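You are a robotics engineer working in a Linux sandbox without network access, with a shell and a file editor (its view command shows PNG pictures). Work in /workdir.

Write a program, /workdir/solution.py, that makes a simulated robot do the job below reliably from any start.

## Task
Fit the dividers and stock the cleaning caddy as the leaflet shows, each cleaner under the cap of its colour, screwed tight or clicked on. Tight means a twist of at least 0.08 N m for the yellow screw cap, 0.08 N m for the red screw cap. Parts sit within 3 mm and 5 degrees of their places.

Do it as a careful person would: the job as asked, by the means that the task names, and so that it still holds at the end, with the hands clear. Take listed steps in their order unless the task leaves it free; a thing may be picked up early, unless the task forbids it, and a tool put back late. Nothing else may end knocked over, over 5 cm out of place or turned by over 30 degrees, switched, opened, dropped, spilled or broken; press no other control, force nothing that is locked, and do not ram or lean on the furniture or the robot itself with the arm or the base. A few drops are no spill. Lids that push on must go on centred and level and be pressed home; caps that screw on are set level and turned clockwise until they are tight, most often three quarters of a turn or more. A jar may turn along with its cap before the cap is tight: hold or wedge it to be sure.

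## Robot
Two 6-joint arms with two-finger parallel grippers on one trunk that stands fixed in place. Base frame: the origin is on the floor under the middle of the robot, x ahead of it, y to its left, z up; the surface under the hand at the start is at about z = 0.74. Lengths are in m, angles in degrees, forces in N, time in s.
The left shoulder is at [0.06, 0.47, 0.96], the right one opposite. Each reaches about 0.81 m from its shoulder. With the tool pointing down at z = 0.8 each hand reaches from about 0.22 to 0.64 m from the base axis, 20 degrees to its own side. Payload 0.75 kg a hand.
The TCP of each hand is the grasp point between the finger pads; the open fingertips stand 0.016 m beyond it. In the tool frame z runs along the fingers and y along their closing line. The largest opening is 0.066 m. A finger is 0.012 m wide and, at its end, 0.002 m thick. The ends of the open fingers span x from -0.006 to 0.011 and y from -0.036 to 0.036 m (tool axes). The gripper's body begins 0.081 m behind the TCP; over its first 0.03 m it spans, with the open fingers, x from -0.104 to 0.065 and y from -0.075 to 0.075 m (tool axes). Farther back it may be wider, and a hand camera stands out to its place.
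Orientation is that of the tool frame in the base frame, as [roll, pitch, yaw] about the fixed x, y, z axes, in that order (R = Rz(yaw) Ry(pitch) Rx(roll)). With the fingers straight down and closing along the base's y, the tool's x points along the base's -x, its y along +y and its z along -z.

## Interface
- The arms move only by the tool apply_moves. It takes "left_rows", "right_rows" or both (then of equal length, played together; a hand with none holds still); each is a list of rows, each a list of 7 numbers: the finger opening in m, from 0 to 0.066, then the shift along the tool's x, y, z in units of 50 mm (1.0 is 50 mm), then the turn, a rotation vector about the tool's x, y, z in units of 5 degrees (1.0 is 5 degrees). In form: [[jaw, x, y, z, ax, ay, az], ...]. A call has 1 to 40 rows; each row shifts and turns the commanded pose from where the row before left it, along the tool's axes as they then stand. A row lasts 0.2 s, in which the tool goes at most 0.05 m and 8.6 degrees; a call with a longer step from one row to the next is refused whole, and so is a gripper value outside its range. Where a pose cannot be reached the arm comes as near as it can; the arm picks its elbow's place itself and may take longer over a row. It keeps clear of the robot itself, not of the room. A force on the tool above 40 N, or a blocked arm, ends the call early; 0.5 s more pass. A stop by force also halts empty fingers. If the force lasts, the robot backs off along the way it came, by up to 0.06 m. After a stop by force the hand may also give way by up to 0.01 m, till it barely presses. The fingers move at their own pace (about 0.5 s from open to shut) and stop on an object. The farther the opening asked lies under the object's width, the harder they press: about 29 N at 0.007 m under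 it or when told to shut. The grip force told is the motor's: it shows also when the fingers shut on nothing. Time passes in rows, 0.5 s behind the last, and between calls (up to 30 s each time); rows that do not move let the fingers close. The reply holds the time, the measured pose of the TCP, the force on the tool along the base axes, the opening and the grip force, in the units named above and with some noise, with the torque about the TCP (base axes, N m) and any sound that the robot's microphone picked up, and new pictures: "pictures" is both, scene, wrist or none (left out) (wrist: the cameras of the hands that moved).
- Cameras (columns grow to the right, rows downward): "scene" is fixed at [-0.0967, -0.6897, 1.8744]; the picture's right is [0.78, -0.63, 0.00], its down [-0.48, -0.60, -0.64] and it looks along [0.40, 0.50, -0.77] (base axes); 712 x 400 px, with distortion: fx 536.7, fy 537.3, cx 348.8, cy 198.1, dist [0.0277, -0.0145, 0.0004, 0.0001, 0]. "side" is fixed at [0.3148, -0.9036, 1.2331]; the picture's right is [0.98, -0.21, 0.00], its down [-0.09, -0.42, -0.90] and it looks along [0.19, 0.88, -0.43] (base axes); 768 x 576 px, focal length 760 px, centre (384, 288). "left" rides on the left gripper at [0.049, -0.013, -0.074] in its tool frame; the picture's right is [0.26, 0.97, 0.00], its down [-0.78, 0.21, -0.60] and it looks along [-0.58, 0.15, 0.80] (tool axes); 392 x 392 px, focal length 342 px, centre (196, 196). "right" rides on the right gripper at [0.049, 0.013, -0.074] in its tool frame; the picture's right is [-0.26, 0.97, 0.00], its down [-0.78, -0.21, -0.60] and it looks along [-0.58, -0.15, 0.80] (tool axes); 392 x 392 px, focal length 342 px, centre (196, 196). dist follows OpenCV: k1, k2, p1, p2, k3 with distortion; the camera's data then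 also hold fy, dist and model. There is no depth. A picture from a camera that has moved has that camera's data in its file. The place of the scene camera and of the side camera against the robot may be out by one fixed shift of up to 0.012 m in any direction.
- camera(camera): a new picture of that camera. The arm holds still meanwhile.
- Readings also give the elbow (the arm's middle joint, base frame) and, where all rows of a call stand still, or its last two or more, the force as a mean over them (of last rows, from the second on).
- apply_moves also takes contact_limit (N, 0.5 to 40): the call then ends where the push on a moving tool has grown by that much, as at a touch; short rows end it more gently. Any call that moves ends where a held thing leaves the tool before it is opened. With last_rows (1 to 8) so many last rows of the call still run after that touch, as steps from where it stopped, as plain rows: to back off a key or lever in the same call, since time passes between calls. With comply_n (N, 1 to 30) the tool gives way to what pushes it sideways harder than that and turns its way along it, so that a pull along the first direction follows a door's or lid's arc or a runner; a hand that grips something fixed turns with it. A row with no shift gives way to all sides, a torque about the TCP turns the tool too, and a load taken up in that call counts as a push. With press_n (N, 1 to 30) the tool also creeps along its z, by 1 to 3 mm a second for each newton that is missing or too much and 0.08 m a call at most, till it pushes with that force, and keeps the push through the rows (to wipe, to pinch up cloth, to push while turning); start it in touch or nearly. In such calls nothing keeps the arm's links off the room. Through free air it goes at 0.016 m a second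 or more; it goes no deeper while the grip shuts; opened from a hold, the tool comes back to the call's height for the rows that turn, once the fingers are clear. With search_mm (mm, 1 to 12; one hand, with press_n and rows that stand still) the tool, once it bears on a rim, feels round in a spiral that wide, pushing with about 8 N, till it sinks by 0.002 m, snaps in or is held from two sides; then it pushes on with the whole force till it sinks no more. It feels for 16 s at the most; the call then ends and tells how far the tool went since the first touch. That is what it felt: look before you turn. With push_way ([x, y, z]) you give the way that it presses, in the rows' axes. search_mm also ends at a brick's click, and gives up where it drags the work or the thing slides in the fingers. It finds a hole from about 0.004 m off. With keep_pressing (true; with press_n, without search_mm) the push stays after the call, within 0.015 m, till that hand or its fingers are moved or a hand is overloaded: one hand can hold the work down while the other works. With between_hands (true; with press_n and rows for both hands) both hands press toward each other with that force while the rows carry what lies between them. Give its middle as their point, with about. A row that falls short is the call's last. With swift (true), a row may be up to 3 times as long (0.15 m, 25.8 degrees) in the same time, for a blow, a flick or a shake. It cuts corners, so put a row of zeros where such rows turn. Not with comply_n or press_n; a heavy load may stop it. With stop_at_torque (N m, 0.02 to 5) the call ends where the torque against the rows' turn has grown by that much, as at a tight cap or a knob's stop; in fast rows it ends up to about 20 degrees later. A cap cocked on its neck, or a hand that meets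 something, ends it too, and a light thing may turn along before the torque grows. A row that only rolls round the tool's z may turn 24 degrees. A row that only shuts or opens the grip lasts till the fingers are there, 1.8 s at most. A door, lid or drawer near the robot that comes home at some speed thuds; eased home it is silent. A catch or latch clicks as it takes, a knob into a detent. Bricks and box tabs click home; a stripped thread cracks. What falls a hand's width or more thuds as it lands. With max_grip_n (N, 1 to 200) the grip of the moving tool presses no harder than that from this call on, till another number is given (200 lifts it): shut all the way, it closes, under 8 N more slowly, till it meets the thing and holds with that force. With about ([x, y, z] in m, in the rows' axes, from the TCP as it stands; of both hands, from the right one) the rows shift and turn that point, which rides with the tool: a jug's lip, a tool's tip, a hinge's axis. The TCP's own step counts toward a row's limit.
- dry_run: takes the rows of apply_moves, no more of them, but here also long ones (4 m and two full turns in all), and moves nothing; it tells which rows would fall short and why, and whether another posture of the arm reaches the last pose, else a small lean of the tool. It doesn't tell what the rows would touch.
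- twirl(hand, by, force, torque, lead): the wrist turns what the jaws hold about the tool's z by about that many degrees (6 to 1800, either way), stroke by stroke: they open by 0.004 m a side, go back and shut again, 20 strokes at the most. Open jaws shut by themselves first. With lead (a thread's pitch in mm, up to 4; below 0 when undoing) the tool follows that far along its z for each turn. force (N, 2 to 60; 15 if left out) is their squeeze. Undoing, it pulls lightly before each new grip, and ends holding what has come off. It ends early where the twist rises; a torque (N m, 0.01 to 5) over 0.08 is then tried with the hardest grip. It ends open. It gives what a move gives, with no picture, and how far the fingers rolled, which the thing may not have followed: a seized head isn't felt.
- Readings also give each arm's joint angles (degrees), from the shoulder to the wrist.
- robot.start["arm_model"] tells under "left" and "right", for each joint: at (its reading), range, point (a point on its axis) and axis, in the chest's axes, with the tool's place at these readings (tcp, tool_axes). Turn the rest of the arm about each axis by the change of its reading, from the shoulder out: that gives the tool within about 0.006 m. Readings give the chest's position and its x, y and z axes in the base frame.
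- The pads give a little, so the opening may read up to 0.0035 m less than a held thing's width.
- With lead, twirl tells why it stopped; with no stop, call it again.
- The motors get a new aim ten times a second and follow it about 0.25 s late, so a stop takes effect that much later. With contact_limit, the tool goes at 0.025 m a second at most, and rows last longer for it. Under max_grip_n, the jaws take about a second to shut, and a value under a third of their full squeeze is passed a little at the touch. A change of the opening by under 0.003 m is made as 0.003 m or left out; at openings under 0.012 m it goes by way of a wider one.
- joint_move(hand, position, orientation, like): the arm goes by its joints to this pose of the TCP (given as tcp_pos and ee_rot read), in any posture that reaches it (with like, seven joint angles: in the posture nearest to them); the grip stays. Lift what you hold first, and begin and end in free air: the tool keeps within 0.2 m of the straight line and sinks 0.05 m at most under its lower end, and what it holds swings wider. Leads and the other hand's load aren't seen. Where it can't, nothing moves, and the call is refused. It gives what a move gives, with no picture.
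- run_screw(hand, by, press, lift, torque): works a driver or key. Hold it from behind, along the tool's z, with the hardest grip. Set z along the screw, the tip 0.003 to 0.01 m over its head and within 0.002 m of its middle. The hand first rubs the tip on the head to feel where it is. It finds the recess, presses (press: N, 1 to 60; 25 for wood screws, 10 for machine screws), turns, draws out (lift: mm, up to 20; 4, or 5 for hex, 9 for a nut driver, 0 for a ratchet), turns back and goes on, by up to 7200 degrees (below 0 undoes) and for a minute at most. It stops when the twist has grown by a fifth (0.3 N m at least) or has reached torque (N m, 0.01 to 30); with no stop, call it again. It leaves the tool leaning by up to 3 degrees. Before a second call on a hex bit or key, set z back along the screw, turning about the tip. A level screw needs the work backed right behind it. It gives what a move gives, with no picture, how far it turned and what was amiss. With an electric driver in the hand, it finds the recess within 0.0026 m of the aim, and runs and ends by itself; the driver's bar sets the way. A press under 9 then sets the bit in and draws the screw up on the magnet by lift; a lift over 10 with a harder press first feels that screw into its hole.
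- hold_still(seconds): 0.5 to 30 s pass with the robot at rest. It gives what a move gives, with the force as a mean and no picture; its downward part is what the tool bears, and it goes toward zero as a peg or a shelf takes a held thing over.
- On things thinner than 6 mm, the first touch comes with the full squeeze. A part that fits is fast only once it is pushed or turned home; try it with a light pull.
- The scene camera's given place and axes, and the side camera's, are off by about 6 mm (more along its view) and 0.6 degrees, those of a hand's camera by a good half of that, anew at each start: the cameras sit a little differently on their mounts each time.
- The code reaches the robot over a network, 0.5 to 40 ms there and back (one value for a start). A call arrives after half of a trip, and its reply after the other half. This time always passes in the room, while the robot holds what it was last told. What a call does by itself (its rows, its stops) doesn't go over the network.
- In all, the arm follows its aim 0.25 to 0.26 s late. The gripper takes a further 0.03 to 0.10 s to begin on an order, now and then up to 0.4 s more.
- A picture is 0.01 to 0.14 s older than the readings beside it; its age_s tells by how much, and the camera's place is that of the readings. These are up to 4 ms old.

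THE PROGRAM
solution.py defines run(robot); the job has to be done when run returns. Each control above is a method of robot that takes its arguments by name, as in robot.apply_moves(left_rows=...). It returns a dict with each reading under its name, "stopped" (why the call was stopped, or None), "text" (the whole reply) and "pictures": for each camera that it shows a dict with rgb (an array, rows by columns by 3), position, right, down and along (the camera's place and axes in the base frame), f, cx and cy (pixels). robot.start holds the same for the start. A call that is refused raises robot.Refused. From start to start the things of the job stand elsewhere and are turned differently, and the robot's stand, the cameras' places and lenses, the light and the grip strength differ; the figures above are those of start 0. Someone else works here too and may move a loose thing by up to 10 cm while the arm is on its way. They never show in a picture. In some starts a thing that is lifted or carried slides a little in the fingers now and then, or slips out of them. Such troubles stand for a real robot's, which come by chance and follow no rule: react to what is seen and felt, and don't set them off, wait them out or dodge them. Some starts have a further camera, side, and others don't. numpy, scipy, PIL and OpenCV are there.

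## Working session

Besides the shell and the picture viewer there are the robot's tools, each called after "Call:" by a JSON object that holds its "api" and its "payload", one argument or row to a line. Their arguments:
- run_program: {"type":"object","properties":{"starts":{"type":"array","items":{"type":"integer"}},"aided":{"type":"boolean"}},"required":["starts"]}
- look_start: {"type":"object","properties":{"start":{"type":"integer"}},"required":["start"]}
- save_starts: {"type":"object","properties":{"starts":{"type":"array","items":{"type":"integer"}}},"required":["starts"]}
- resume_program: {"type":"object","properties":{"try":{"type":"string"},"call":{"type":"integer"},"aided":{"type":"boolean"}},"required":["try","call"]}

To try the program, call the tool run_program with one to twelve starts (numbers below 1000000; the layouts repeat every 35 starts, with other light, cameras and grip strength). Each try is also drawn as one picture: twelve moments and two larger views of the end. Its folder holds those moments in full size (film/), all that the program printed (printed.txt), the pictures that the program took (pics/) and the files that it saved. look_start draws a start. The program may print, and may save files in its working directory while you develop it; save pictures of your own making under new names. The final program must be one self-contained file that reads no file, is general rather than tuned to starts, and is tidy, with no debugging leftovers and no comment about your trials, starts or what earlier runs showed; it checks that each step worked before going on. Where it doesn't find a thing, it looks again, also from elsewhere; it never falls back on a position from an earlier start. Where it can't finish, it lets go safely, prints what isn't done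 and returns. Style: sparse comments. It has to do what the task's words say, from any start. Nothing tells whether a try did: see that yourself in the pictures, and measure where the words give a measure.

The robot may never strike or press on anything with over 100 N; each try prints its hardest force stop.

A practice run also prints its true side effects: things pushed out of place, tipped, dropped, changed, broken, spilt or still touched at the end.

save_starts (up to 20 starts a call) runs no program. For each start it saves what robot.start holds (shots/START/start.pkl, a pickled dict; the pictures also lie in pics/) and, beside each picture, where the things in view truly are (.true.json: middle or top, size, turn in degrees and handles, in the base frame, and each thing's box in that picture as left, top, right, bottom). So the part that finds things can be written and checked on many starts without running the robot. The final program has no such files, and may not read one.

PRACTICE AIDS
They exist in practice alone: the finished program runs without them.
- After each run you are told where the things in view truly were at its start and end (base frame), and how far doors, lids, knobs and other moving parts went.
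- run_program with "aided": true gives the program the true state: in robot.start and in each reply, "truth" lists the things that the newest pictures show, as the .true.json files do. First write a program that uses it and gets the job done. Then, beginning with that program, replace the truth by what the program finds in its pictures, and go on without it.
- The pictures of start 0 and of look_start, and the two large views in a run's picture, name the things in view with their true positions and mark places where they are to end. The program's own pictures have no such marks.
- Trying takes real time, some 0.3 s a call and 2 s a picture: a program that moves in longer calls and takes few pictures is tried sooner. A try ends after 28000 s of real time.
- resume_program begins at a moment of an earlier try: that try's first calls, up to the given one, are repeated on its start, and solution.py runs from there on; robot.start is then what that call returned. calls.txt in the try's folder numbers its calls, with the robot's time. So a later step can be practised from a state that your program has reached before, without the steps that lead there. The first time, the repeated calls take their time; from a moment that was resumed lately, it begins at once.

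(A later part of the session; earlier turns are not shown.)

```bash
cd /workdir && cat src/g_body.py src/h_search.py src/i_handle.py
```

```text
FAST, STEADY, SLOW = 0.04, 0.025, 0.008
OPEN = 0.066


class Trouble(Exception):
    pass


def raised(T, dz):
    return frame(T[:3, 3] + UP * dz, T[:3, :3])


@lru_cache(maxsize=None)
def skin(solid, pitch=0.009):
    """Points spread over a solid's surface."""
    corners, points = solid.verts, []
    for a, b, c in corners[ConvexHull(corners).simplices]:
        n = int(max(norm(a - b), norm(b - c), norm(c - a)) / pitch) + 1
        points += [a + (b - a) * i / n + (c - a) * j / n for i in range(n + 1) for j in range(n + 1 - i)]
    points = np.vstack([corners, points])
    return points[np.unique(np.rint(points / pitch * 1.5), axis=0, return_index=True)[1]]


@lru_cache(maxsize=None)
def hand_skin(jaw):
    return np.vstack([skin(s) for s in finger_shapes(jaw, False)] + [skin(s, 0.02) for s in GRIPPER])


class Body(Scene):
    """Moving and looking."""

    def __init__(self, robot):
        super().__init__(robot.start)
        self.robot, self.heard = robot, ""

    def call(self, control, **arguments):
        try:
            reply = getattr(self.robot, control)(**arguments)
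        except self.robot.Refused as refusal:
            raise Trouble(f"{control} was refused: {refusal}")
        self.heard += str(reply.get("heard", ""))
        for arm in self.arms:
            arm.sense(reply)
        return reply

    def shoot(self, arm):
        pic = Picture(self.robot.camera(camera=arm.name)["pictures"][arm.name])
        arm.took(pic)
        return pic

    def look(self, arm, first=()):
        pic = self.shoot(arm)
        first = list(first)
        return self.observe(arm, pic, first + [thing for thing in self.known() if thing not in first])

    def bones(self, arm, T):
        """Balls that cover the forearm and hand: their centres and radii."""
        q = arm.joints(T, -4 * DEG)
        points = arm.chain(arm.q if q is None else q)[1]
        balls = np.array([(0, 0, 0, 25), (0, 25, -30, 35), (0, -25, -30, 35), (0, 45, -90, 42), (0, -45, -90, 42),
                          (42, 0, -90, 30), (-45, 0, -130, 40), (-90, 0, -125, 38), (0, 0, -150, 45)]) * MM
        fore = np.c_[np.linspace(points[2], points[3], 6), np.full(6, 0.05)]
        return np.vstack([np.c_[carry(T, balls[:, :3]), balls[:, 3]], fore])

    def other(self, arm):
        return self.left if arm is self.right else self.right

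    def apart(self, arm, T, other_at=None):
        other = self.other(arm)
        a, b = self.bones(arm, T), self.bones(other, other.where() if other_at is None else other_at)
        return (np.linalg.norm(a[:, None, :3] - b[:, :3], axis=2) - a[:, 3:] - b[:, 3]).min()

    def room(self, points, skip=(), placed=None, least=0.04):
        """How near the points come to any thing; placed gives things other poses than their present ones."""
        least = min(least, KEEP_OUT.distance(points))
        for thing in self.known():
            if thing in skip:
                continue
            near = carry(inv((placed or {}).get(thing, thing.where())), points)
            near = near[np.linalg.norm(near - thing.middle, axis=1) < thing.radius + least]
            for solid in thing.solids if len(near) else ():
                least = min(least, solid.distance(near))
        return least

    def load_of(self, arm):
        return [thing for thing in self.known() if thing.rides_on(arm)]

    def clearance(self, arm, T):
        """Room around the hand and its load in free travel; trays are allowed for by height alone."""
        points, load = [hand_skin(round(arm.jaw if arm.held is None else arm.width, 3))], self.load_of(arm)
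        for thing in load:
            points += [carry(inv(arm.where()) @ thing.where(), skin(solid, 0.015)) for solid in thing.solids]
        points = carry(T, np.vstack(points))
        return min(self.room(points, load), points[:, 2].min() - TABLE - 0.015)

    def route(self, arm, goals, pace):
        """Tool poses along straight lines through the goals, and their joints; None if out of range."""
        poses, path, T, q = [], [], arm.where(), arm.q
        for goal in goals:
            end = arm.joints(goal, -3 * DEG)
            if end is None:
                return None
            rough = arm.side * (end[0] - q[0] - end[5] + q[5])
            change = goal[:3, :3] @ T[:3, :3].T
            turn = rough + wrap(heading(change) - rough)
            rest, shift = rotvec(about(2, -turn) @ change), goal[:3, 3] - T[:3, 3]
            n = int(max(norm(shift), np.hypot(turn, norm(rest)) / 3.5) / pace) + 1
            for f in np.arange(1, n + 1) / n:
                poses.append(frame(T[:3, 3] + f * shift, about(2, f * turn) @ rot(f * rest) @ T[:3, :3]))
                path.append(arm.joints(poses[-1], -5 * DEG))
                if path[-1] is None:
                    return None
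            T, q = goal, end
        return poses, path

    def follow(self, paths, free=True):
        """Lead the arms along their joint paths."""
        before = {arm: arm.q for arm in paths}
        rows = {arm: arm.rows(path) for arm, path in paths.items()}
        count = max(map(len, rows.values()))
        for first in range(0, count, 40):
            part = {arm.name + "_rows": np.array(own + [[arm.jaw] + [0] * 6] * (count - len(own)))[first:first + 40].tolist()
                    for arm, own in rows.items()}
            reply = self.call("apply_moves", **part)
            stopped = reply["stopped"] or ("out of reach" if "out of reach" in reply["text"] else None)
            if stopped:
                for arm in paths:
                    arm.aim = arm.read
                raise Trouble(f"stopped on the way: {stopped}")
        for arm in paths if free else ():
            arm.learn(before[arm])

    def move(self, arm, *goals, pace=STEADY, free=True):
        route = self.route(arm, goals, pace)
        if route is None:
            raise Trouble(f"the {arm.name} hand does not reach that far")
        self.follow({arm: route[1]}, free)

    def settle(self, arm, goal, point=(0, 0, 0), within=MM, tries=4, free=True):
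        """Come down anew until the point, given in the tool, stands at its place; the joints stop a little at random."""
        for k in range(tries):
            miss = carry(goal, point) - carry(arm.where(), point)
            if norm(miss[:2]) < within * (1 + k / 8) and abs(miss[2]) < 3.5 * MM:
                return
            self.move(arm, self.drawn_in(arm, raised(goal, 0.007)), goal, pace=0.005, free=free)

    def drawn_in(self, arm, T):
        """The pose itself if it is in reach, else the nearest such pose toward the shoulder."""
        inward = (arm.shoulder - T[:3, 3]) * (1, 1, 0)
        for step in np.arange(0, 0.16, 0.01):
            near = frame(T[:3, 3] + step * inward / norm(inward), T[:3, :3])
            if arm.joints(near) is not None:
                return near
        return T

    def leaned(self, arm, T, pivot):
        """The pose itself if it is in reach, else the pose tipped about the pivot until it is."""
        axis = about(2, self.bearing(arm, pivot))[:, 1]
        for angle in np.arange(0, 12) * DEG:
            near = frame(pivot, rot(-angle * axis)) @ frame(-pivot) @ T
            if arm.joints(near, -DEG) is not None:
                return near
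        return T

    def way_to(self, arm, goal, pace):
        """A joint path to the goal over everything in between."""
        here, best = arm.where(), None
        wanted = min(0.018, self.clearance(arm, here) - MM, self.clearance(arm, goal) - MM)
        for rise in (None, 0, 0.02, 0.04, 0.07, 0.1, 0.14):
            level = max(here[2, 3], goal[2, 3]) + (rise or 0)
            vias = [self.drawn_in(arm, raised(T, level - T[2, 3])) for T in (here, goal) if level > T[2, 3] + MM]
            route = self.route(arm, ([] if rise is None else vias) + [goal], pace)
            if route:
                spare = min(self.clearance(arm, T) - (0.018 if min(norm((T - end)[:2, 3]) for end in (here, goal)) > 0.03
                                                       else wanted) for T in route[0])
                if spare >= 0:
                    return route[1]
                if best is None or spare > best[0] + 2 * MM:
                    best = spare, route[1]
        if best is None:
            raise Trouble(f"the {arm.name} hand has no way to go")
        return best[1]

    def travel(self, goals):
        paths = {arm: self.way_to(arm, goal, STEADY if arm.held else FAST) for arm, goal in goals.items()}
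        for arm, path in paths.items():
            other = self.other(arm)
            if other not in goals and min(self.apart(arm, arm.reached(q)) for q in path) < 0.012:
                self.follow({other: self.way_to(other, self.home(other), STEADY)})
        self.follow(paths)

    def back_off(self, arm, height):
        """Rise after a push or a stop."""
        arm.aim = arm.read
        self.move(arm, self.drawn_in(arm, raised(arm.where(), height)), pace=0.015, free=False)
        self.take_aim(arm)

    def take_aim(self, arm):
        """Give the motors a known aim, where the arm stands."""
        arm.aim = arm.chain(arm.q - arm.rest(arm.q))[0]
        self.call("joint_move", hand=arm.name, position=arm.aim[:3, 3].tolist(),
                  orientation=Rotation.from_matrix(arm.aim[:3, :3]).as_euler("xyz", degrees=True).tolist(),
                  like=np.degrees(np.insert(arm.q, 2, 0)).tolist())

    def jaws(self, arm, opening, **options):
        arm.jaw = float(np.clip(opening, 0, OPEN))
        return self.call("apply_moves", **{arm.name + "_rows": [[arm.jaw, 0, 0, 0, 0, 0, 0]]}, **options)

    def vantages(self, arm, target, yaw, lean, distance, swing):
        """Poses in reach whose camera has the target in the middle, each with its distance from the wish."""
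        options = [(abs(turn) + abs(tip) + 90 * abs(scale - 1), turn, tip, scale) for turn, tip, scale in product(
            range(-swing, swing + 1, 15), range(-30, 41, 10), (1, 0.85, 1.15, 1.3, 1.5, 0.7))]
        for cost, turn, tip, scale in sorted(options, key=lambda option: option[0]):
            R = pointing(yaw + turn * DEG, lean + tip * DEG)
            T = frame(target - R @ carry(arm.camera.pose, UP * distance * scale), R)
            if T[2, 3] > TABLE + 0.08 and arm.joints(T, 6 * DEG) is not None:
                yield cost, T

    def first_clear(self, arm, options, other_at=()):
        for _, T in options:
            if all(self.apart(arm, T, at) > 0.035 for at in other_at) and self.clearance(arm, T) > 0.03:
                return T
        raise Trouble(f"the {arm.name} camera has no place to look from")

    def vantage(self, arm, target, yaw, lean, distance):
        return self.first_clear(arm, self.vantages(arm, target, yaw, lean, distance, 60))

    @staticmethod
    def bearing(arm, point):
        return np.arctan2(*(point - arm.shoulder)[1::-1])

    def home(self, arm):
        return frame((0.3, -0.33 * arm.side, 1.0), pointing(arm.side * 25 * DEG))
# views over the table: the point in their middle, and the hand's turn and lean in degrees
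SURVEY = {"left": ((0.54, 0.13, 0), (0.47, 0.27, -10), (0.45, 0.08, 15), (0.65, 0.15, -45, 10)),
          "right": ((0.55, -0.38, 0), (0.56, -0.35, 35), (0.52, -0.13, 0), (0.52, -0.1, -35))}


class Search(Body):
    """Finding the things."""

    def __init__(self, robot):
        super().__init__(robot)
        self.label_known = False

    def overview(self, arm, x, y, turn=0, lean=-8):
        target = np.array([x, y, TABLE + 0.03])
        return self.vantage(arm, target, self.bearing(arm, target) + turn * DEG, lean * DEG, 0.38)

    def study(self, arm, pic, wanted):
        if all(divider.pose is None for divider in self.dividers):
            self.find_rack(arm, pic)
        shares = self.observe(arm, pic, self.known())
        for thing in wanted:
            if shares.get(thing, 0) < GOOD_FIT and self.find(arm, pic, thing):
                shares[thing] = 1.0
        return shares

    def find_rack(self, arm, pic):
        """In their tray's clips the dividers hide each other's borders, so they are first found as one."""
        if self.find(arm, pic, self.rack):
            for divider, y in zip(self.dividers, CLIPS):
                divider.put(standing(0, y * MM, 0), spread(1.5, 0.5, 0.7, 0.5), self.rack)
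                divider.hand_to(None)

    def calibrate(self, arm, shots):
        """The fingers show where the camera sits on the hand; the picture that agrees best with the rest is used."""
        fits = []
        for pic in shots:
            arm.took(pic)
            fits.append(self.fit_fingers(arm, pic))
        fits = [fit for fit in fits if fit[2] and fit[2].share > 0.6]
        if fits:
            self.belief.fuse(*min(fits, key=lambda a: sum(norm((a[2].step - b[2].step)[:3]) for b in fits)))

    def survey(self):
        """Look over the table. The pictures are gone through twice, as the first pass finds the wrists' errors."""
        shots = {arm: [] for arm in self.arms}
        for arm in self.arms:
            arm.jaw = OPEN
        for k in range(4):
            self.travel({arm: self.overview(arm, *SURVEY[arm.name][k]) for arm in self.arms})
            for arm in self.arms:
                shots[arm].append(self.shoot(arm))
        for arm in self.arms:
            self.calibrate(arm, shots[arm])
        prior = self.belief.P.copy()
        for _ in range(2):
            self.belief.P, self.label_known = prior.copy(), False
            for thing in self.things:
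                thing.pose = None
            for arm in self.arms:
                arm.errors[[0, *range(6, 18)]] = 0
            for k in range(4):
                for arm in self.arms:
                    arm.took(shots[arm][k])
                for arm in self.arms:
                    self.study(arm, shots[arm][k], [thing for thing in self.caps + self.cleaners + [self.caddy]
                                                    if thing.pose is None])
                    self.read_label(arm, shots[arm][k])

    def read_label(self, arm, pic):
        side = self.label_side(arm, pic) if self.caddy.pose is not None and not self.label_known else 0
        if side:
            self.label_known = True
            self.caddy.pose = self.caddy.pose @ standing(0, 0, 0, (side < 0) * np.pi)

    def seek(self, arm, thing):
        """Look for a thing around its last known place, then all over the table."""
        spots = [] if thing.pose is None else [(*thing.centre()[:2], turn) for turn in (0, 40, -40)]
        tries = [(arm, spot) for spot in spots + list(SURVEY[arm.name])]
        tries += [(each, (x, -y * each.side, turn)) for each in (arm, self.other(arm))
                  for x, y, turn in product((0.55, 0.33), (0.1, 0.28, 0.45), (-25, 25))]
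        for each, spot in tries:
            if each.held:
                continue
            try:
                self.travel({each: self.overview(each, *spot)})
            except Trouble:
                continue
            wanted = dict.fromkeys([thing] + [other for other in self.caps + self.cleaners if other.pose is None])
            if self.study(each, self.shoot(each), wanted).get(thing, 0) > GOOD_FIT:
                return
        raise Trouble(f"the {thing.name} cannot be found")

    def find_label(self):
        arm = self.right
        for k in range(6):
            if self.label_known:
                return
            T = self.caddy.where()
            facing = heading(T) + np.pi / 2
            facing = wrap(facing - self.bearing(arm, T[:3, 3]), np.pi) + self.bearing(arm, T[:3, 3]) + (k % 2) * np.pi
            eye = arm if k < 4 else self.left
            try:
                self.travel({eye: self.vantage(eye, self.caddy.centre(), wrap(facing), 0, 0.28 + 0.04 * (k // 2))})
            except Trouble:
                continue
            pic = self.shoot(eye)
            self.study(eye, pic, [self.caddy])
            self.read_label(eye, pic)
        if not self.label_known:
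            raise Trouble("the caddy's label cannot be seen")
PAD = np.array([1.5, 0, 6]) * MM
TIP = np.array([3.5, 0, 14.9]) * MM
SQUEEZE = {"push cap": 14}
Grip = namedtuple("Grip", "cost tool point width opening")


def gripping(cost, point, R, width, opening, pad=PAD):
    point = np.array(point, float)
    return Grip(cost, frame(point - R @ pad, R), point, width, opening)


class Handling(Search):
    """Choosing grips, and picking things up and letting them go."""

    def cap_on(self, thing):
        return next((cap for cap in self.caps if cap.parent is thing), None)

    def grips(self, arm, thing):
        """Ways to take a thing, as tool poses in the thing's frame."""
        if thing is self.caddy:
            for side, x, yaw, lean, roll in product((1, -1), (0, 12, -12), (0, 180), range(-10, 41, 10), (0, 5, -5, 10, -10)):
                yield gripping(abs(x) + abs(lean) + 5 * abs(roll), np.array([x, side * 67.7, 49]) * MM,
                               pointing(yaw * DEG, lean * DEG, roll * DEG), 3 * MM, 0.03)
        elif thing.kind == "divider":
            spots = (0, 18, 55, 70, 82) if thing is self.dividers[0] else (18, 32, 45)
            for x, side, yaw, lean, roll in product(spots, (1, -1), (0, 180), range(0, 41, 10), range(-36, 37, 3)):
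                yield gripping(0.12 * x + 0.3 * lean + 2 * abs(roll), np.array([side * x, 0, 45]) * MM,
                               pointing(yaw * DEG, lean * DEG, roll * DEG), 3 * MM, 0.02)
        else:
            piece = self.cap_on(thing) or thing
            base, width = heading(thing.where()), 2 * piece.half[0]
            heights = {"bottle": (75, 80), "shaker": (76,), "can": (88,)}.get(piece.kind, (max(12, 700 * piece.height),))
            foot = 0 if piece is thing else piece.pose[2, 3]
            yaws = base + np.arange(4) * np.pi / 2 if piece.kind == "bottle" else np.radians(np.arange(-180, 180, 15))
            leans = (0,) if thing.kind == "screw cap" else range(0, 36, 5)
            rolls = (0, 3, -3) if piece in self.cleaners else (0,)
            for height, yaw, lean, roll, slack in product(heights, yaws, leans, rolls, (18, 9)):
                turn = abs(wrap(yaw - self.bearing(arm, thing.centre()))) / DEG
                yield gripping(height - heights[0] + lean + 6 * abs(roll) + 0.2 * turn + 2 * (18 - slack),
                               UP * (foot + height * MM), pointing(yaw - base, lean * DEG, roll * DEG),
                               width, min(OPEN, width + slack * MM), PAD * UP if piece.kind == "screw cap" else PAD)

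    def hand_room(self, T, jaw, thing):
        return self.room(carry(T, hand_skin(round(jaw, 3))), [thing, self.cap_on(thing)])

    def squared(self, thing, tool, point):
        """The tool's pose on the thing once the fingers have squeezed it square."""
        across = tool[:3, 1] * (1, 1, 0)
        if thing.kind in ("caddy", "divider", "bottle") and not self.cap_on(thing):
            across = np.rint(across / np.abs(across).max() * 0.7)
        turn = np.cross(tool[:3, 1], across / norm(across))
        R = rot(turn * np.arcsin(norm(turn)) / max(norm(turn), 1e-9)) @ tool[:3, :3]
        return frame(point - R @ (carry(inv(tool), point) * (1, 0, 1)), R)

    def choose(self, arm, thing, places, lift, rise):
        """The easiest grip that has room and reach both where the thing stands and at one of its places."""
        T, options = thing.where(), []
        for grip in sorted(self.grips(arm, thing), key=lambda grip: grip.cost):
            if options and grip.cost > min(option[0] for option in options):
                break
            tool = T @ grip.tool
            if arm.joints(tool, 3 * DEG) is None or arm.joints(raised(tool, lift)) is None:
                continue
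            spare = self.hand_room(tool, grip.opening, thing)
            held = self.squared(thing, grip.tool, grip.point)
            for extra, place in places if spare > MM else ():
                tool = place @ held
                if arm.joints(tool, 4 * DEG) is not None and arm.joints(raised(tool, rise), 2 * DEG) is not None:
                    tool = raised(tool, 0.006 if thing.kind == "divider" else 0)
                    room = min(spare, self.hand_room(tool, min(OPEN, grip.width + 0.01), thing))
                    if room > MM:
                        options.append((grip.cost + extra + 4 * max(0, 7 - room / MM), grip, place))
        if not options:
            raise Trouble(f"no grip on the {thing.name} is in reach")
        return min(options, key=lambda option: option[0])[1:]

    def pick(self, arm, thing, grip, lift):
        hover = max(thing.height - grip.point[2], 0.008) + 0.03
        arm.jaw = OPEN
        self.travel({arm: self.drawn_in(arm, raised(thing.where() @ grip.tool, hover))})
        thing.loosen(spread(2, 0.2, 1.5 if thing.kind == "divider" else 0, 1))
        shares = self.look(arm, [thing])
        if max(shares.get(thing, 0), shares.get(self.cap_on(thing), 0)) < GOOD_FIT:
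            raise Trouble(f"the {thing.name} is not where it was")
        arm.jaw = grip.opening
        tool = self.leaned(arm, thing.where() @ grip.tool, carry(thing.where(), grip.point))
        self.move(arm, self.drawn_in(arm, raised(tool, hover - 0.014)), pace=SLOW)
        self.move(arm, tool, pace=SLOW)
        self.settle(arm, tool, within=2.5 * MM, tries=2)
        if thing.kind == "divider":  # tip it about its foot, or it would lever its tray along
            arm.jaw, foot = 0.009, carry(inv(tool) @ thing.where(), grip.point * (1, 1, 0.2))
            self.move(arm, tool @ frame((0, foot[1], 0)), pace=SLOW)
        self.jaws(arm, 0, max_grip_n=SQUEEZE.get((self.cap_on(thing) or thing).kind, 200))
        if not grip.width - 5 * MM < arm.width < grip.width + 6 * MM or arm.width < MM:
            raise Trouble(f"the fingers missed the {thing.name}")
        thing.origin = thing.where()
        thing.hand_to(arm)
        thing.pose, arm.held, arm.gripped = inv(self.squared(thing, inv(thing.pose), grip.point)), thing, arm.width
        thing.loosen(spread(1.5, 1.5, 2, 1.5))
        self.move(arm, self.drawn_in(arm, raised(arm.where(), lift)), pace=0.015)

    def holding(self, arm, pose):
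        """The tool's pose that puts its load at this pose."""
        return self.leaned(arm, pose @ inv(arm.held.pose), pose[:3, 3])

    def release(self, arm, parent):
        thing, arm.held = arm.held, None
        thing.hand_to(parent)
        self.jaws(arm, arm.width + 0.011)
        return thing

    def let_go(self, arm, parent, height=0.05):
        self.release(arm, parent)
        self.move(arm, self.drawn_in(arm, raised(arm.where(), height)), pace=0.015)
        self.jaws(arm, OPEN)

    def stand(self, thing, z, sigmas):
        thing.put(standing(*thing.pose[:2, 3], z, heading(thing.pose)), sigmas, thing.parent)

    def put_back(self, arm):
        thing = arm.held
        self.travel({arm: self.holding(arm, raised(thing.origin, 0.02))})
        self.look(arm, [thing])
        self.move(arm, self.holding(arm, thing.origin), pace=0.005, free=False)
        self.let_go(arm, None)
        thing.put(thing.origin, spread(4, 1, 0.5, 4))

    def press(self, arm, point, forces, sound):
        """Push straight down with the fingertips, harder from one force to the next until the sound is heard."""
        options = []
        for turn in range(-90, 91, 30):
            R = pointing(self.bearing(arm, point) + turn * DEG)
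            tool = self.leaned(arm, frame(point - R @ TIP, R), point)
            if arm.joints(tool, -DEG) is not None:
                options.append((min(0.015, self.hand_room(raised(tool, 0.02), 0.012, None)) - abs(turn) * 2e-5, tool))
        if not options:
            raise Trouble(f"the {arm.name} hand does not reach that far")
        tool, arm.jaw = max(options, key=lambda option: option[0])[1], 0.012
        self.travel({arm: self.drawn_in(arm, raised(tool, 0.02))})
        self.move(arm, raised(tool, 0.005), pace=0.005)
        self.settle(arm, raised(tool, 0.005), TIP, 1.5 * MM)
        q = arm.joints(tool, -3 * DEG)
        give, reached = arm.give(q, TIP, -UP), 0
        for force in forces:
            self.follow({arm: [q + f * give for f in [*np.linspace(reached, force, 6), force, force]]}, free=False)
            print('     pressed',force,gap(tool,arm.where())/U)  # dbg
            reached = force
            if sound in self.heard:
                break
        self.follow({arm: [q + f * give for f in np.linspace(reached, 0, 6)]
                     + [arm.joints(self.drawn_in(arm, raised(tool, dz)), -5 * DEG) for dz in (0.01, 0.02, 0.035)]}, free=False)
        self.jaws(arm, OPEN)
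```

```bash
cd /workdir && cat src/j_place.py src/k_caps.py src/l_job.py
```

```text
class Placing(Handling):
    """One hand brings a part to its seat while the other one watches."""

    def __init__(self, robot):
        super().__init__(robot)
        self.failed_posts = []

    def host(self, part):
        return self.cleaners[self.caps.index(part)] if part in self.caps else self.caddy

    def seats(self, part):
        """The poses that a part may take on its host, each with a cost."""
        if part is self.dividers[0]:
            return [(0, standing(0, 0, CADDY_FLOOR, yaw)) for yaw in (0, np.pi)]
        if part in self.dividers:
            side = 1 if part is self.dividers[1] else -1
            return [(0, standing(side * CELL[0] / 2, 0, CADDY_FLOOR, yaw)) for yaw in (np.pi / 2, -np.pi / 2)]
        yaw = heading(part.where()) - heading(self.host(part).where())
        if part in self.caps:
            return [(0.05 * abs(turn), standing(0, 0, CAP_SEATS[self.host(part).kind], yaw + turn * DEG))
                    for turn in range(-90, 91, 15)]
        _, _, column, row = STOCK[self.cleaners.index(part)]
        if part.kind == "bottle":
            yaw -= wrap(yaw, np.pi / 2)
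        return [(100 * abs(turn), standing(column * CELL[0], row * CELL[1], CADDY_FLOOR, yaw + turn * np.pi / 2))
                for turn in (0, 1, -1)]

    def off(self, part, seat):
        return gap(self.host(part).where() @ seat, part.where())

    def over(self, arm, height):
        """The tool's pose that holds its load this high over its seat."""
        return self.holding(arm, self.host(arm.held).where() @ raised(arm.held.seat, height))

    @staticmethod
    def sight(origin, points, screens):
        distance, pieces = np.linalg.norm(points - origin, axis=1), []
        for solids, T in screens:
            T = frame(-origin) @ T
            pieces += [(None, solid, T) for solid in solids]
        return (cast(pieces, (points - origin) / distance[:, None])[1] > distance).mean()

    def post(self, worker, target, worker_at):
        """Send the free hand to where its camera has a good sight of the other one's load."""
        eye, tool, load = self.other(worker), worker_at[0], self.load_of(worker)
        watched = {thing: tool @ inv(worker.where()) @ thing.where() for thing in load}
        watched.setdefault(self.host(worker.held), self.host(worker.held).where())
        points = np.vstack([carry(T, skin(solid, 0.015)) for thing, T in watched.items() for solid in thing.solids
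                            if thing is not self.caddy or thing in load])
        points = points[points[:, 2] > points[:, 2].max() - 0.045]
        points = points[::1 + len(points) // 80]
        screens = [(finger_shapes(round(worker.width, 4), False) + GRIPPER, tool)]
        screens += [(thing.solids, thing.where()) for thing in self.known()
                    if thing not in watched and norm(thing.centre() - target) < 0.16]
        options = []
        for cost, T in self.vantages(eye, target, self.bearing(eye, target), 12 * DEG, 0.25, 90):
            again = any(norm(T[:3, 3] - spot) < 0.07 for spot in self.failed_posts)
            options.append((0.0015 * cost + 0.3 * again - self.sight(carry(T, eye.camera.pose[:3, 3]), points, screens), T))
        eye.jaw = OPEN
        self.travel({eye: self.first_clear(eye, sorted(options, key=lambda option: option[0]), worker_at)})

    def watch(self, part):
        """Both cameras look at a part and its host; a host that is out of their sight is trusted."""
        host = self.host(part)
        seen = [self.look(arm, dict.fromkeys([self.caddy, host, part])) for arm in self.arms]
        found = {thing for shares in seen for thing, share in shares.items() if share > GOOD_FIT}
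        found |= {thing.parent for thing in found - {part}}
        for thing in (host, part):
            if thing not in found and (thing is part or any(thing in shares for shares in seen)):
                self.failed_posts += [arm.where()[:3, 3] for arm in self.arms]
                raise Trouble(f"the {thing.name} is not seen where it should be")

    def take(self, arm, part, lift, rise):
        """Pick a part up, unless it is in the hand already, by a grip that also suits its seat."""
        if arm.held is None:
            T = self.host(part).where()
            grip, place = self.choose(arm, part, [(cost, T @ seat) for cost, seat in self.seats(part)], lift, rise)
            print('grip',part.name,grip.point/MM,'cost %.0f'%grip.cost,Rotation.from_matrix((part.where()@grip.tool)[:3,:3]).as_euler('xyz',degrees=True))  # dbg
            part.seat = inv(T) @ place
            self.pick(arm, part, grip, lift)

    def bring(self, arm, rise, sweep=()):
        part, tool = arm.held, self.over(arm, 0)
        target = carry(self.host(part).where() @ part.seat, UP * (0 if part in self.caps else 0.06))
        self.post(arm, target, [tool, raised(tool, rise), *sweep])
        self.travel({arm: self.over(arm, rise)})

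    def line_up(self, arm, height, within):
        """Look and correct until the load hangs this high over its seat."""
        part = arm.held
        for k in range(5):
            self.watch(part)
            off = self.off(part, raised(part.seat, height))
            print('   off',off/U)  # dbg
            if off[2] < 5 * MM and norm(off[:2]) < within * (1 + k / 5) and norm(off[3:]) < (1.5 + k) * DEG:
                return
            self.move(arm, self.over(arm, height), pace=SLOW)
            self.settle(arm, self.over(arm, height), part.pose[:3, 3], within, 2)
        raise Trouble(f"the {part.name} does not come over its place")

    def set_down(self, arm):
        cleaner = arm.held
        self.line_up(arm, 0.006, 3 * MM)
        self.move(arm, self.over(arm, -MM), pace=0.004, free=False)
        self.settle(arm, self.over(arm, -MM), cleaner.pose[:3, 3], free=False)
        print('   off',self.off(cleaner,cleaner.seat)/U)  # dbg
        self.let_go(arm, self.caddy, 0.06)
        self.stand(cleaner, CADDY_FLOOR, spread(2, 0.3, 0.2, 3))
        self.watch(cleaner)
STROKE = 100 * DEG
TWIST = 0.15
PUSHES = (14, 21, 28, 33)


class Capping(Placing):
    """Screwing and clicking caps on, with the left hand."""

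    def sweep(self, cap, centre):
        """The tool's poses through that stroke about a screw cap which leaves the open fingers the most room."""
        options = []
        for yaw in np.radians(np.arange(-180, 180, 10)):
            poses = [frame(centre, pointing(yaw - turn)) for turn in np.linspace(0, STROKE, 7)]
            joints = [self.left.joints(T, 3 * DEG) for T in poses]
            if all(q is not None for q in joints) and np.abs(np.diff(joints, axis=0)).max() < 1:
                room = min(self.room(carry(T, hand_skin(OPEN)), [cap, self.host(cap)]) for T in poses)
                options.append((min(room, 0.012) - 0.002 * abs(joints[3][5]), poses))
        if not options:
            raise Trouble(f"the {cap.name} is out of reach")
        return max(options, key=lambda option: option[0])[1]

    def set_on(self, cap):
        """Lower a cap until it rests on its cleaner; the hand still holds it."""
        arm, cleaner, sweep = self.left, self.host(cap), ()
        rest, above = CAP_RESTS[cleaner.kind] - CAP_SEATS[cleaner.kind], cleaner.height - CAP_SEATS[cleaner.kind]
        self.take(arm, cap, above + 0.012, above + 0.015)
        if cap.kind == "screw cap":
            sweep = self.sweep(cap, self.over(arm, rest)[:3, 3])
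            cap.seat = standing(*cap.seat[:3, 3], heading(inv(cleaner.where()) @ sweep[0] @ cap.pose))
        self.bring(arm, above + 0.015, sweep)
        self.line_up(arm, above + 0.006, 1.3 * MM)
        self.move(arm, self.over(arm, rest - 0.002), pace=0.003, free=False)
        cleaner.loosen(spread(1, 0, 0.5, 1))
        cap.loosen(spread(0.5, 1, 1, 0))
        self.watch(cap)
        off = self.off(cap, raised(cap.seat, rest))
        print('   set on',off/U); tr(self,cap.paint)  # dbg
        if norm(off[:2]) > 3 * MM or off[2] > 4.5 * MM or norm(off[3:5]) > 5 * DEG:
            raise Trouble(f"the {cap.name} does not sit level on the {cleaner.name}")

    def leave_on(self, cap, height):
        """The fingers have let go: the cap is taken to lie on its cleaner, which may have been shifted."""
        self.left.held = None
        cap.put(standing(0, 0, height), spread(0.7, 2.5, 1.5, 0), self.host(cap))
        self.host(cap).hand_to(self.caddy)
        self.stand(self.host(cap), CADDY_FLOOR, spread(3, 0.3, 0.2, 12 if cap.kind == "screw cap" else 1))
        self.caddy.loosen(spread(1, 0, 0, 0.5))

    def sits(self, cap, height):
        self.watch(cap)
        off = self.off(cap, standing(0, 0, height))
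        print('   sits',off/U); tr(self,cap.paint)  # dbg
        return norm(off[:2]) < 3 * MM and off[2] < 3 * MM and norm(off[3:5]) < 5 * DEG

    def fasten(self, cap):
        cap.put(standing(0, 0, CAP_SEATS[self.host(cap).kind]), spread(0.3, 0.4, 0.3, 0), self.host(cap))
        cap.fast = True

    def click_on(self, cap):
        arm, cleaner = self.left, self.host(cap)
        if cap.parent is not cleaner or not self.sits(cap, CAP_RESTS[cleaner.kind]):
            self.heard = ""
            self.set_on(cap)
            self.let_go(arm, cleaner, 0.035)
            self.leave_on(cap, CAP_RESTS[cleaner.kind])
            if not self.sits(cap, CAP_RESTS[cleaner.kind]):
                raise Trouble(f"the {cap.name} lies askew")
        if "snap" not in self.heard:
            self.press(arm, cap.top(), PUSHES, "snap")
            self.leave_on(cap, CAP_SEATS[cleaner.kind])
        if not self.sits(cap, CAP_SEATS[cleaner.kind]) or "snap" not in self.heard:
            raise Trouble(f"the {cap.name} does not click on")
        self.fasten(cap)

    def straddle(self, cap):
        """Bring the open fingers down on both sides of a screw cap that lies on its bottle."""
        arm = self.left
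        tool, arm.jaw = self.sweep(cap, cap.top() + UP * (PAD[2] - 0.3 * cap.height))[0], 2 * cap.half[0] + 0.016
        self.travel({arm: self.drawn_in(arm, raised(tool, 0.03))})
        self.move(arm, tool, pace=SLOW)

    def screw_on(self, cap):
        """Turn the cap stroke by stroke; it is tight when the bottle, wedged in its cell, stops three in a row."""
        arm, bottle, stops = self.left, self.host(cap), 0
        if cap.parent is bottle:
            self.straddle(cap)
        else:
            self.set_on(cap)
        start = raised(arm.where(), -0.002)
        self.leave_on(cap, CAP_SEATS["bottle"] + 0.002)
        for stroke in range(16):
            if stroke:
                arm.jaw = 2 * cap.half[0] + 0.014
                self.move(arm, start, free=False)
            reply = self.call("twirl", hand=arm.name, by=STROKE / DEG, force=15, torque=TWIST, lead=3)
            arm.jaw = min(arm.width, OPEN)
            self.take_aim(arm)
            stops = stops + 1 if "torque asked" in (reply["stopped"] or "") else 0
            if stops == 3:
                break
        self.move(arm, self.drawn_in(arm, raised(arm.where(), 0.04)), pace=0.015)
        self.jaws(arm, OPEN)
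        if not self.sits(cap, CAP_SEATS["bottle"]):
            self.unscrew(cap)
            raise Trouble(f"the {cap.name} did not take the thread")
        if stops < 3:
            raise Trouble(f"the {cap.name} is not tight yet")
        self.fasten(cap)

    def unscrew(self, cap):
        arm = self.left
        self.straddle(cap)
        self.call("twirl", hand=arm.name, by=-900, force=20, lead=-3)
        if arm.width < 2 * cap.half[0] + 0.003:
            arm.jaw, arm.held, arm.gripped = 0, cap, arm.width
            cap.put(frame(PAD * UP + UP * 0.7 * cap.height, pointing(0)), spread(2, 3, 2, 0), arm)
        else:
            arm.jaw = min(arm.width, OPEN)
        self.take_aim(arm)
BENCH = standing(0.3, 0.03, TABLE, -np.pi / 2)
ATTEMPTS = 6


class Job(Capping):
    """The leaflet's steps, each checked and tried again if need be."""

    def hand_for(self, thing):
        return self.left if thing in self.caps + self.dividers else self.right

    def at_bench(self, slack):
        off = gap(self.caddy.where(), BENCH)
        return self.caddy.parent is None and norm(off[:2]) < 0.012 * slack and abs(off[5]) < 6 * DEG * slack

    def fetch_caddy(self, caddy):
        """Bring the caddy to where both hands reach it upright, its label to the front."""
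        arm, eye = self.right, self.left
        for _ in range(4):
            if self.at_bench(1):
                return
            if arm.held is None:
                turn = wrap(heading(BENCH) - heading(caddy.where()))
                places = [(200 * share, standing(*BENCH[:3, 3] + (0.05 * share, -0.1 * share, 0), heading(BENCH) - share * turn))
                          for share in (0, 0.3, 0.6, 1)]
                grip, caddy.seat = self.choose(arm, caddy, places, 0.03, 0.03)
                self.travel({eye: self.home(eye)})
                self.pick(arm, caddy, grip, 0.03)
            place, routes = caddy.seat, []
            for x, y, lift in product((0.34, 0.38, 0.3), (-0.04, -0.09, 0.02), (0.03, 0.05)):
                vias = [standing(x, y, TABLE + lift, heading(T)) for T in (caddy.where(), place)] + [raised(place, lift)]
                route = self.route(arm, [self.holding(arm, T) for T in vias], STEADY)
                if route:
                    routes.append((min(0.01, *(self.clearance(arm, T) for T in route[0])), route[1]))
            if not routes:
                raise Trouble("the caddy has no way to go")
            print('   caddy room',max(r[0] for r in routes))  # dbg
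            self.follow({arm: max(routes, key=lambda route: route[0])[1]})
            self.post(arm, caddy.centre(), [self.holding(arm, place), arm.where()])
            self.look(eye, [caddy])
            self.move(arm, self.holding(arm, raised(place, 0.008)), pace=SLOW)
            self.look(eye, [caddy])
            self.move(arm, self.holding(arm, place), pace=0.005, free=False)
            self.let_go(arm, None)
            self.stand(caddy, TABLE, spread(3, 0.2, 0.1, 2))
            self.watch(caddy)
        raise Trouble("the caddy is not at the work place")

    def fit_divider(self, divider):
        arm = self.left
        if not self.seated(divider):
            self.take(arm, divider, 0.04, 0.075)
            self.bring(arm, 0.075)
            self.line_up(arm, 0.066, 1.6 * MM)
            for height in (0.045, 0.022, 0.004):
                self.move(arm, self.over(arm, height), pace=0.005, free=False)
                self.caddy.loosen(spread(1, 0, 0, 0.5))
                divider.loosen(spread(0.5, 0.5, 1, 1))
                self.watch(divider)
                print('   off',self.off(divider,divider.seat)/U)  # dbg
                if self.off(divider, divider.seat)[2] > height + 0.012:
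                    raise Trouble(f"the {divider.name} does not go down")
            self.let_go(arm, self.caddy)
            divider.put(divider.seat, spread(1.5, 2.5, 1.5, 1.5), self.caddy)
            self.watch(divider)
            print('   END off',self.off(divider,divider.seat)/U)  # dbg
            if not self.seated(divider):
                raise Trouble(f"the {divider.name} is not down in its place")
        divider.put(divider.seat, spread(0.4, 0.3, 0.4, 0.2), self.caddy)

    def seated(self, divider):
        """Its ends are hidden by the walls, which also hold them: what counts is its height and its face."""
        if divider.seat is None or divider.parent in self.arms:
            return False
        off = gap(np.eye(4), inv(self.caddy.where() @ divider.seat) @ divider.where())
        return abs(off[0]) < 0.012 and abs(off[1]) < 4.5 * MM and off[2] < 4 * MM and norm(off[3:]) < 5 * DEG

    def off_cell(self, cleaner):
        return self.off(cleaner, self.seats(cleaner)[0][1])

    def in_cell(self, cleaner):
        off = self.off_cell(cleaner)
        return cleaner.parent not in self.arms and norm(off[:2]) < 0.015 and off[2] < 0.01

    def centred(self, cleaner, within=1.9 * MM):
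        off = self.off_cell(cleaner)
        print('   END off',cleaner.name,off/U)  # dbg
        return self.in_cell(cleaner) and norm(off[:2]) < within and abs(off[5]) < within / MM * 1.5 * DEG

    def stock(self, cleaner):
        arm = self.right
        if not self.in_cell(cleaner):
            self.take(arm, cleaner, 0.03, 0.075)
            self.bring(arm, 0.075)
            self.line_up(arm, 0.073, 3.5 * MM)
            self.move(arm, self.over(arm, 0.007), pace=0.012)
            self.set_down(arm)
        self.centred(cleaner)  # dbg
        if not self.in_cell(cleaner):
            raise Trouble(f"the {cleaner.name} is not in its cell")
        cleaner.hand_to(self.caddy)

    def centre(self, cleaner):
        """Lift a closed cleaner a little by its cap, and stand it square in the middle of its cell."""
        for k in range(4):
            if self.centred(cleaner, (1.8 + 0.1 * k) * MM):
                return
            self.take(self.left, cleaner, 0.007, 0.007)
            self.bring(self.left, 0.007)
            self.set_down(self.left)
        raise Trouble(f"the {cleaner.name} is not in the middle of its cell")

    def inspect(self, caddy):
        """Measure the stocked caddy from four sides, and put right what the fingers have nudged."""
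        closed = [cleaner for cleaner, cap in zip(self.cleaners, self.caps) if cap.fast]
        for _ in range(4):
            caddy.loosen(spread(1.5, 0, 0, 1))
            for cleaner in closed:
                cleaner.loosen(spread(2, 0, 0, 2))
            found = set()
            for arm, turn in product(self.arms, (35, -35)):
                target = carry(caddy.where(), (0.03 * arm.side, 0, 0.08))
                self.travel({arm: self.vantage(arm, target, self.bearing(arm, target) + turn * DEG, -10 * DEG, 0.27)})
                found |= {thing for thing, share in self.look(arm, [caddy, *self.caps]).items() if share > GOOD_FIT}
            for thing in [caddy] + [self.cap_on(cleaner) for cleaner in closed]:
                if thing not in found:
                    raise Trouble(f"the {thing.name} is not seen where it should be")
            astray = [cleaner for cleaner in closed if not self.centred(cleaner, 2.1 * MM)]
            if not astray:
                return
            for cleaner in astray:
                self.centre(cleaner)
        raise Trouble("not every cleaner stays in the middle of its cell")

    def come_clear(self):
        """Let go of what has slipped or was missed, and raise both hands."""
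        for arm in self.arms:
            if arm.held and abs(arm.width - arm.gripped) > min(4 * MM, 0.6 * arm.gripped):
                lost, arm.held = arm.held, None
                print(f"the {lost.name} slipped out")
                lost.hand_to(None)
                self.stand(lost, TABLE if lost is self.caddy else TABLE + TRAY, spread(10, 2, 0.2, 10))
            if arm.held is None:
                self.jaws(arm, arm.width + 0.011)
            self.back_off(arm, 0.03 if arm.where()[2, 3] > 0.88 else 0.06)
            if arm.held is None:
                self.jaws(arm, OPEN)

    def recover(self, thing, afresh):
        """Find the thing and its host again; afresh, a held thing is first put back for a new grip."""
        self.come_clear()
        for arm in self.arms:
            if arm.held and afresh:
                self.put_back(arm)
        for lost in dict.fromkeys([self.caddy, self.host(thing), thing]):
            if not any(lost.rides_on(arm) for arm in self.arms) and not (lost.parent and self.cap_on(lost)):
                self.seek(self.hand_for(lost), lost)

    def attempt(self, step, thing):
        self.failed_posts = []
        for k in range(ATTEMPTS):
            try:
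                if k:
                    self.recover(thing, afresh=k % 3 == 0)
                step(thing)
                return True
            except Trouble as trouble:
                print(f"trouble: {trouble}")
                tr(self,thing.name.split()[0])  # dbg
        return False

    def prepare(self, _):
        self.survey()
        for thing in self.things:
            if thing.pose is None:
                self.seek(self.hand_for(thing), thing)
        self.find_label()

    def steps(self):
        """What to do, with what, how it is called, and whether the later steps depend on it."""
        yield self.prepare, self.caddy, "find the things", True
        yield self.fetch_caddy, self.caddy, "bring the caddy to the work place", True
        for divider in self.dividers:
            yield self.fit_divider, divider, f"fit the {divider.name}", True
        for cleaner in self.cleaners:
            yield self.stock, cleaner, f"stock the {cleaner.name}", True
        for cleaner, cap in zip(self.cleaners, self.caps):
            yield self.screw_on if cap.kind == "screw cap" else self.click_on, cap, f"close the {cleaner.name}", False
            if cap.fast:
                yield self.centre, cleaner, f"centre the {cleaner.name}", False
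        yield self.inspect, self.caddy, "check the stocked caddy", False

    def empty_hands(self):
        self.come_clear()
        for arm in self.arms:
            try:
                if arm.held:
                    self.put_back(arm)
            except Trouble:
                down = arm.where()[:3, :3].T @ -UP * 0.1
                self.call("apply_moves", **{arm.name + "_rows": [[arm.jaw, *down.tolist(), 0, 0, 0]] * 40}, contact_limit=15)
                self.release(arm, None)
                self.back_off(arm, 0.08)

    def work(self):
        """Go through the steps and take the hands away; returns what is left undone."""
        undone, stuck = [], False
        for step, thing, name, needed in self.steps():
            if stuck:
                undone.append(name)
            elif not self.attempt(step, thing):
                undone.append(name)
                try:
                    self.empty_hands()
                    stuck = needed
                except Trouble:
                    stuck = True
        for arm in self.arms:
            try:
                self.travel({arm: self.home(arm)})
            except Trouble:
                undone.append(f"take the {arm.name} hand away")
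        return undone


def run(robot):
    undone = Job(robot).work()
    print("not done: " + "; ".join(undone) if undone else "the caddy is stocked")
```

```bash
cd /workdir && cat devrun.py x1.py g.sh build.py
```

```text
import pickle,time,os,sys
from PIL import Image,ImageDraw
np.set_printoptions(suppress=True,linewidth=200,formatter={'float':lambda x:'%6.2f'%x})
U=np.repeat([MM,DEG],3)
_src=open('/workdir/lib.py').read();exec(_src[_src.index('def tname'):_src.index('class _U')])
class Logged:
    def __init__(s,robot,n=0): s.robot=robot;s.start=robot.start;s.Refused=robot.Refused;s.n=n;s.L=[('start',{},robot.start)];s.last=robot.start;s.truth={};s.note(robot.start)
    def note(s,r):
        s.last=r
    def __getattr__(s,name):
        def f(**kw):
            r=getattr(s.robot,name)(**kw);s.n+=1;s.L.append((name,kw,r));s.note(r)
            odd=[l for l in r['text'].split('\n') if l and not l.startswith(('left_','right_','chest','t:')) and 'joints allow' not in l and not(name=='camera' and 'png' in l)]
            if name!='camera':
                odd=[l for l in odd if not l.startswith(('stops so far','stopped:'))]
                hs=[h for h in('left','right') if h+'_rows' in kw or kw.get('hand')==h]
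                print(f"[{s.n}] {r['t']:.0f}s",name if name!='apply_moves' else max(len(kw.get(h+'_rows',())) for h in hs),{k:v for k,v in kw.items() if 'rows' not in k and name!='joint_move' and k!='max_grip_n'} or '',*[f"{h[0]} {r[h+'_tcp_pos']} w{r[h+'_grip_width']} g{r[h+'_grasp_force']} F{r[h+'_contact_force']}" for h in hs],r['stopped'] or '',odd or '')
            return r
        return f
def instrument(cls):
    obs,mv=cls.observe,cls.move
    def observe(s,arm,pic,things):
        sh=obs(s,arm,pic,things);print(f'   [{s.robot.n}] {arm.name} sees',' '.join(f"{t.name.replace(' ','_')[:10]}:{v:.2f}" for t,v in sh.items()))
        if SAVE:
            im=overlay(s,arm,pic,1.25);ImageDraw.Draw(im).text((3,3),f'{s.robot.n} {arm.name}',fill=(255,0,0));os.makedirs('ov',exist_ok=True);im.save(f'ov/{s.robot.n:03d}{arm.name[0]}.jpg',quality=90)
        return sh
    def move(s,arm,*goals,**kw):
        mv(s,arm,*goals,**kw);print('        miss',gap(goals[-1],arm.where())/U)
    cls.observe,cls.move=observe,move
SAVE=True
class _P(pickle.Pickler):
    def persistent_id(s,o):
        if isinstance(o,type) and globals().get(o.__name__) is o and o.__module__==_P.__module__: return o.__name__
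        if isinstance(o,Logged): return 'None'
class _U(pickle.Unpickler):
    def persistent_load(s,n): return globals().get(n)
def checkpoint(job,tag):
    _P(open(f'ck_{tag}.pkl','wb')).dump((job.robot.n,job));print('=== checkpoint',tag,'call',job.robot.n)
def restore(robot,path):
    n,job=_U(open('/workdir/runs/'+path,'rb')).load();job.robot=Logged(robot,n);return job
def dump(job): pickle.dump(job.robot.L,open('log.pkl','wb'))
def tr(job,*names):
    if 'truth' not in job.robot.start: return
    r=job.robot.robot.camera(camera='scene');job.robot.n+=1;job.robot.L.append(('camera',{},r))
    for t in r.get('truth',()):
        if any(n in t['name'] for n in names): print('      TRUE',*[v if k in('name','centre') else f'{k}={v}' for k,v in t.items() if k not in('box','size','handles')])

def judge(job):
    if 'truth' not in job.robot.start: return
    T={}
    for c in('scene','left','right'):
        r=job.robot.robot.camera(camera=c);job.robot.n+=1;job.robot.L.append(('camera',{},r))
        for t in r.get('truth',()): T[(t['name'],tuple(t['centre']))]=t
    c=[t for t in T.values() if 'caddy' in t['name']][0];F=standing(*c['centre'][:2],TABLE,c['yaw']*DEG)
    print('JUDGE caddy',c['centre'],c['yaw'],'est',job.caddy.centre(),heading(job.caddy.where())/DEG)
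    for t in T.values():
        p=carry(inv(F),t['centre'])/MM
        if norm(p[:2])<130 and t is not c: print('JUDGE  %-18s'%t['name'],p,'yaw',int(wrap(t['yaw']-c['yaw'],360)),'tilt',t['tilt'],'foot',round((t['foot_top_z'][0]-TABLE)/MM))
_attempt=Job.attempt
def attempt(s,step,thing):
    out=sys.stdout
    if step.__name__=='prepare': sys.stdout=open('quiet.txt','w')
    ok=_attempt(s,step,thing);sys.stdout=out
    print('===',step.__name__,thing.name,ok,'call',s.robot.n,'t',[r['t'] for _,_,r in s.robot.L if 't' in r][-1])
    return ok
Job.attempt=attempt
def run(robot):
    instrument(Job);job=Job(Logged(robot))
    try:
        undone=job.work();judge(job);print('UNDONE',undone)
    finally: dump(job)
#!/bin/bash
grep -E "^===.*False|trouble|slipped|meet|heard|stopped|UNDONE|Error|${2:-xxxx}" runs/$1*/printed.txt | cut -c1-${3:-200}
import glob,sys
def source(debug=True):
    s='\n\n'.join(open(f).read().rstrip()+'\n' for f in sorted(glob.glob('/workdir/src/*.py')))
    return s if debug else '\n'.join(l for l in s.split('\n') if not l.endswith('# dbg'))
if __name__=='__main__':
    s=source(len(sys.argv)>1)
    for extra in sys.argv[1:]: s+='\n\n'+open(extra).read()
    open('/workdir/solution.py','w').write(s);compile(s,'solution.py','exec');print(len(s.split('\n')),'lines')
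```

```bash
cd /workdir && python3 build.py devrun.py x1.py
```

```text
1950 lines
```

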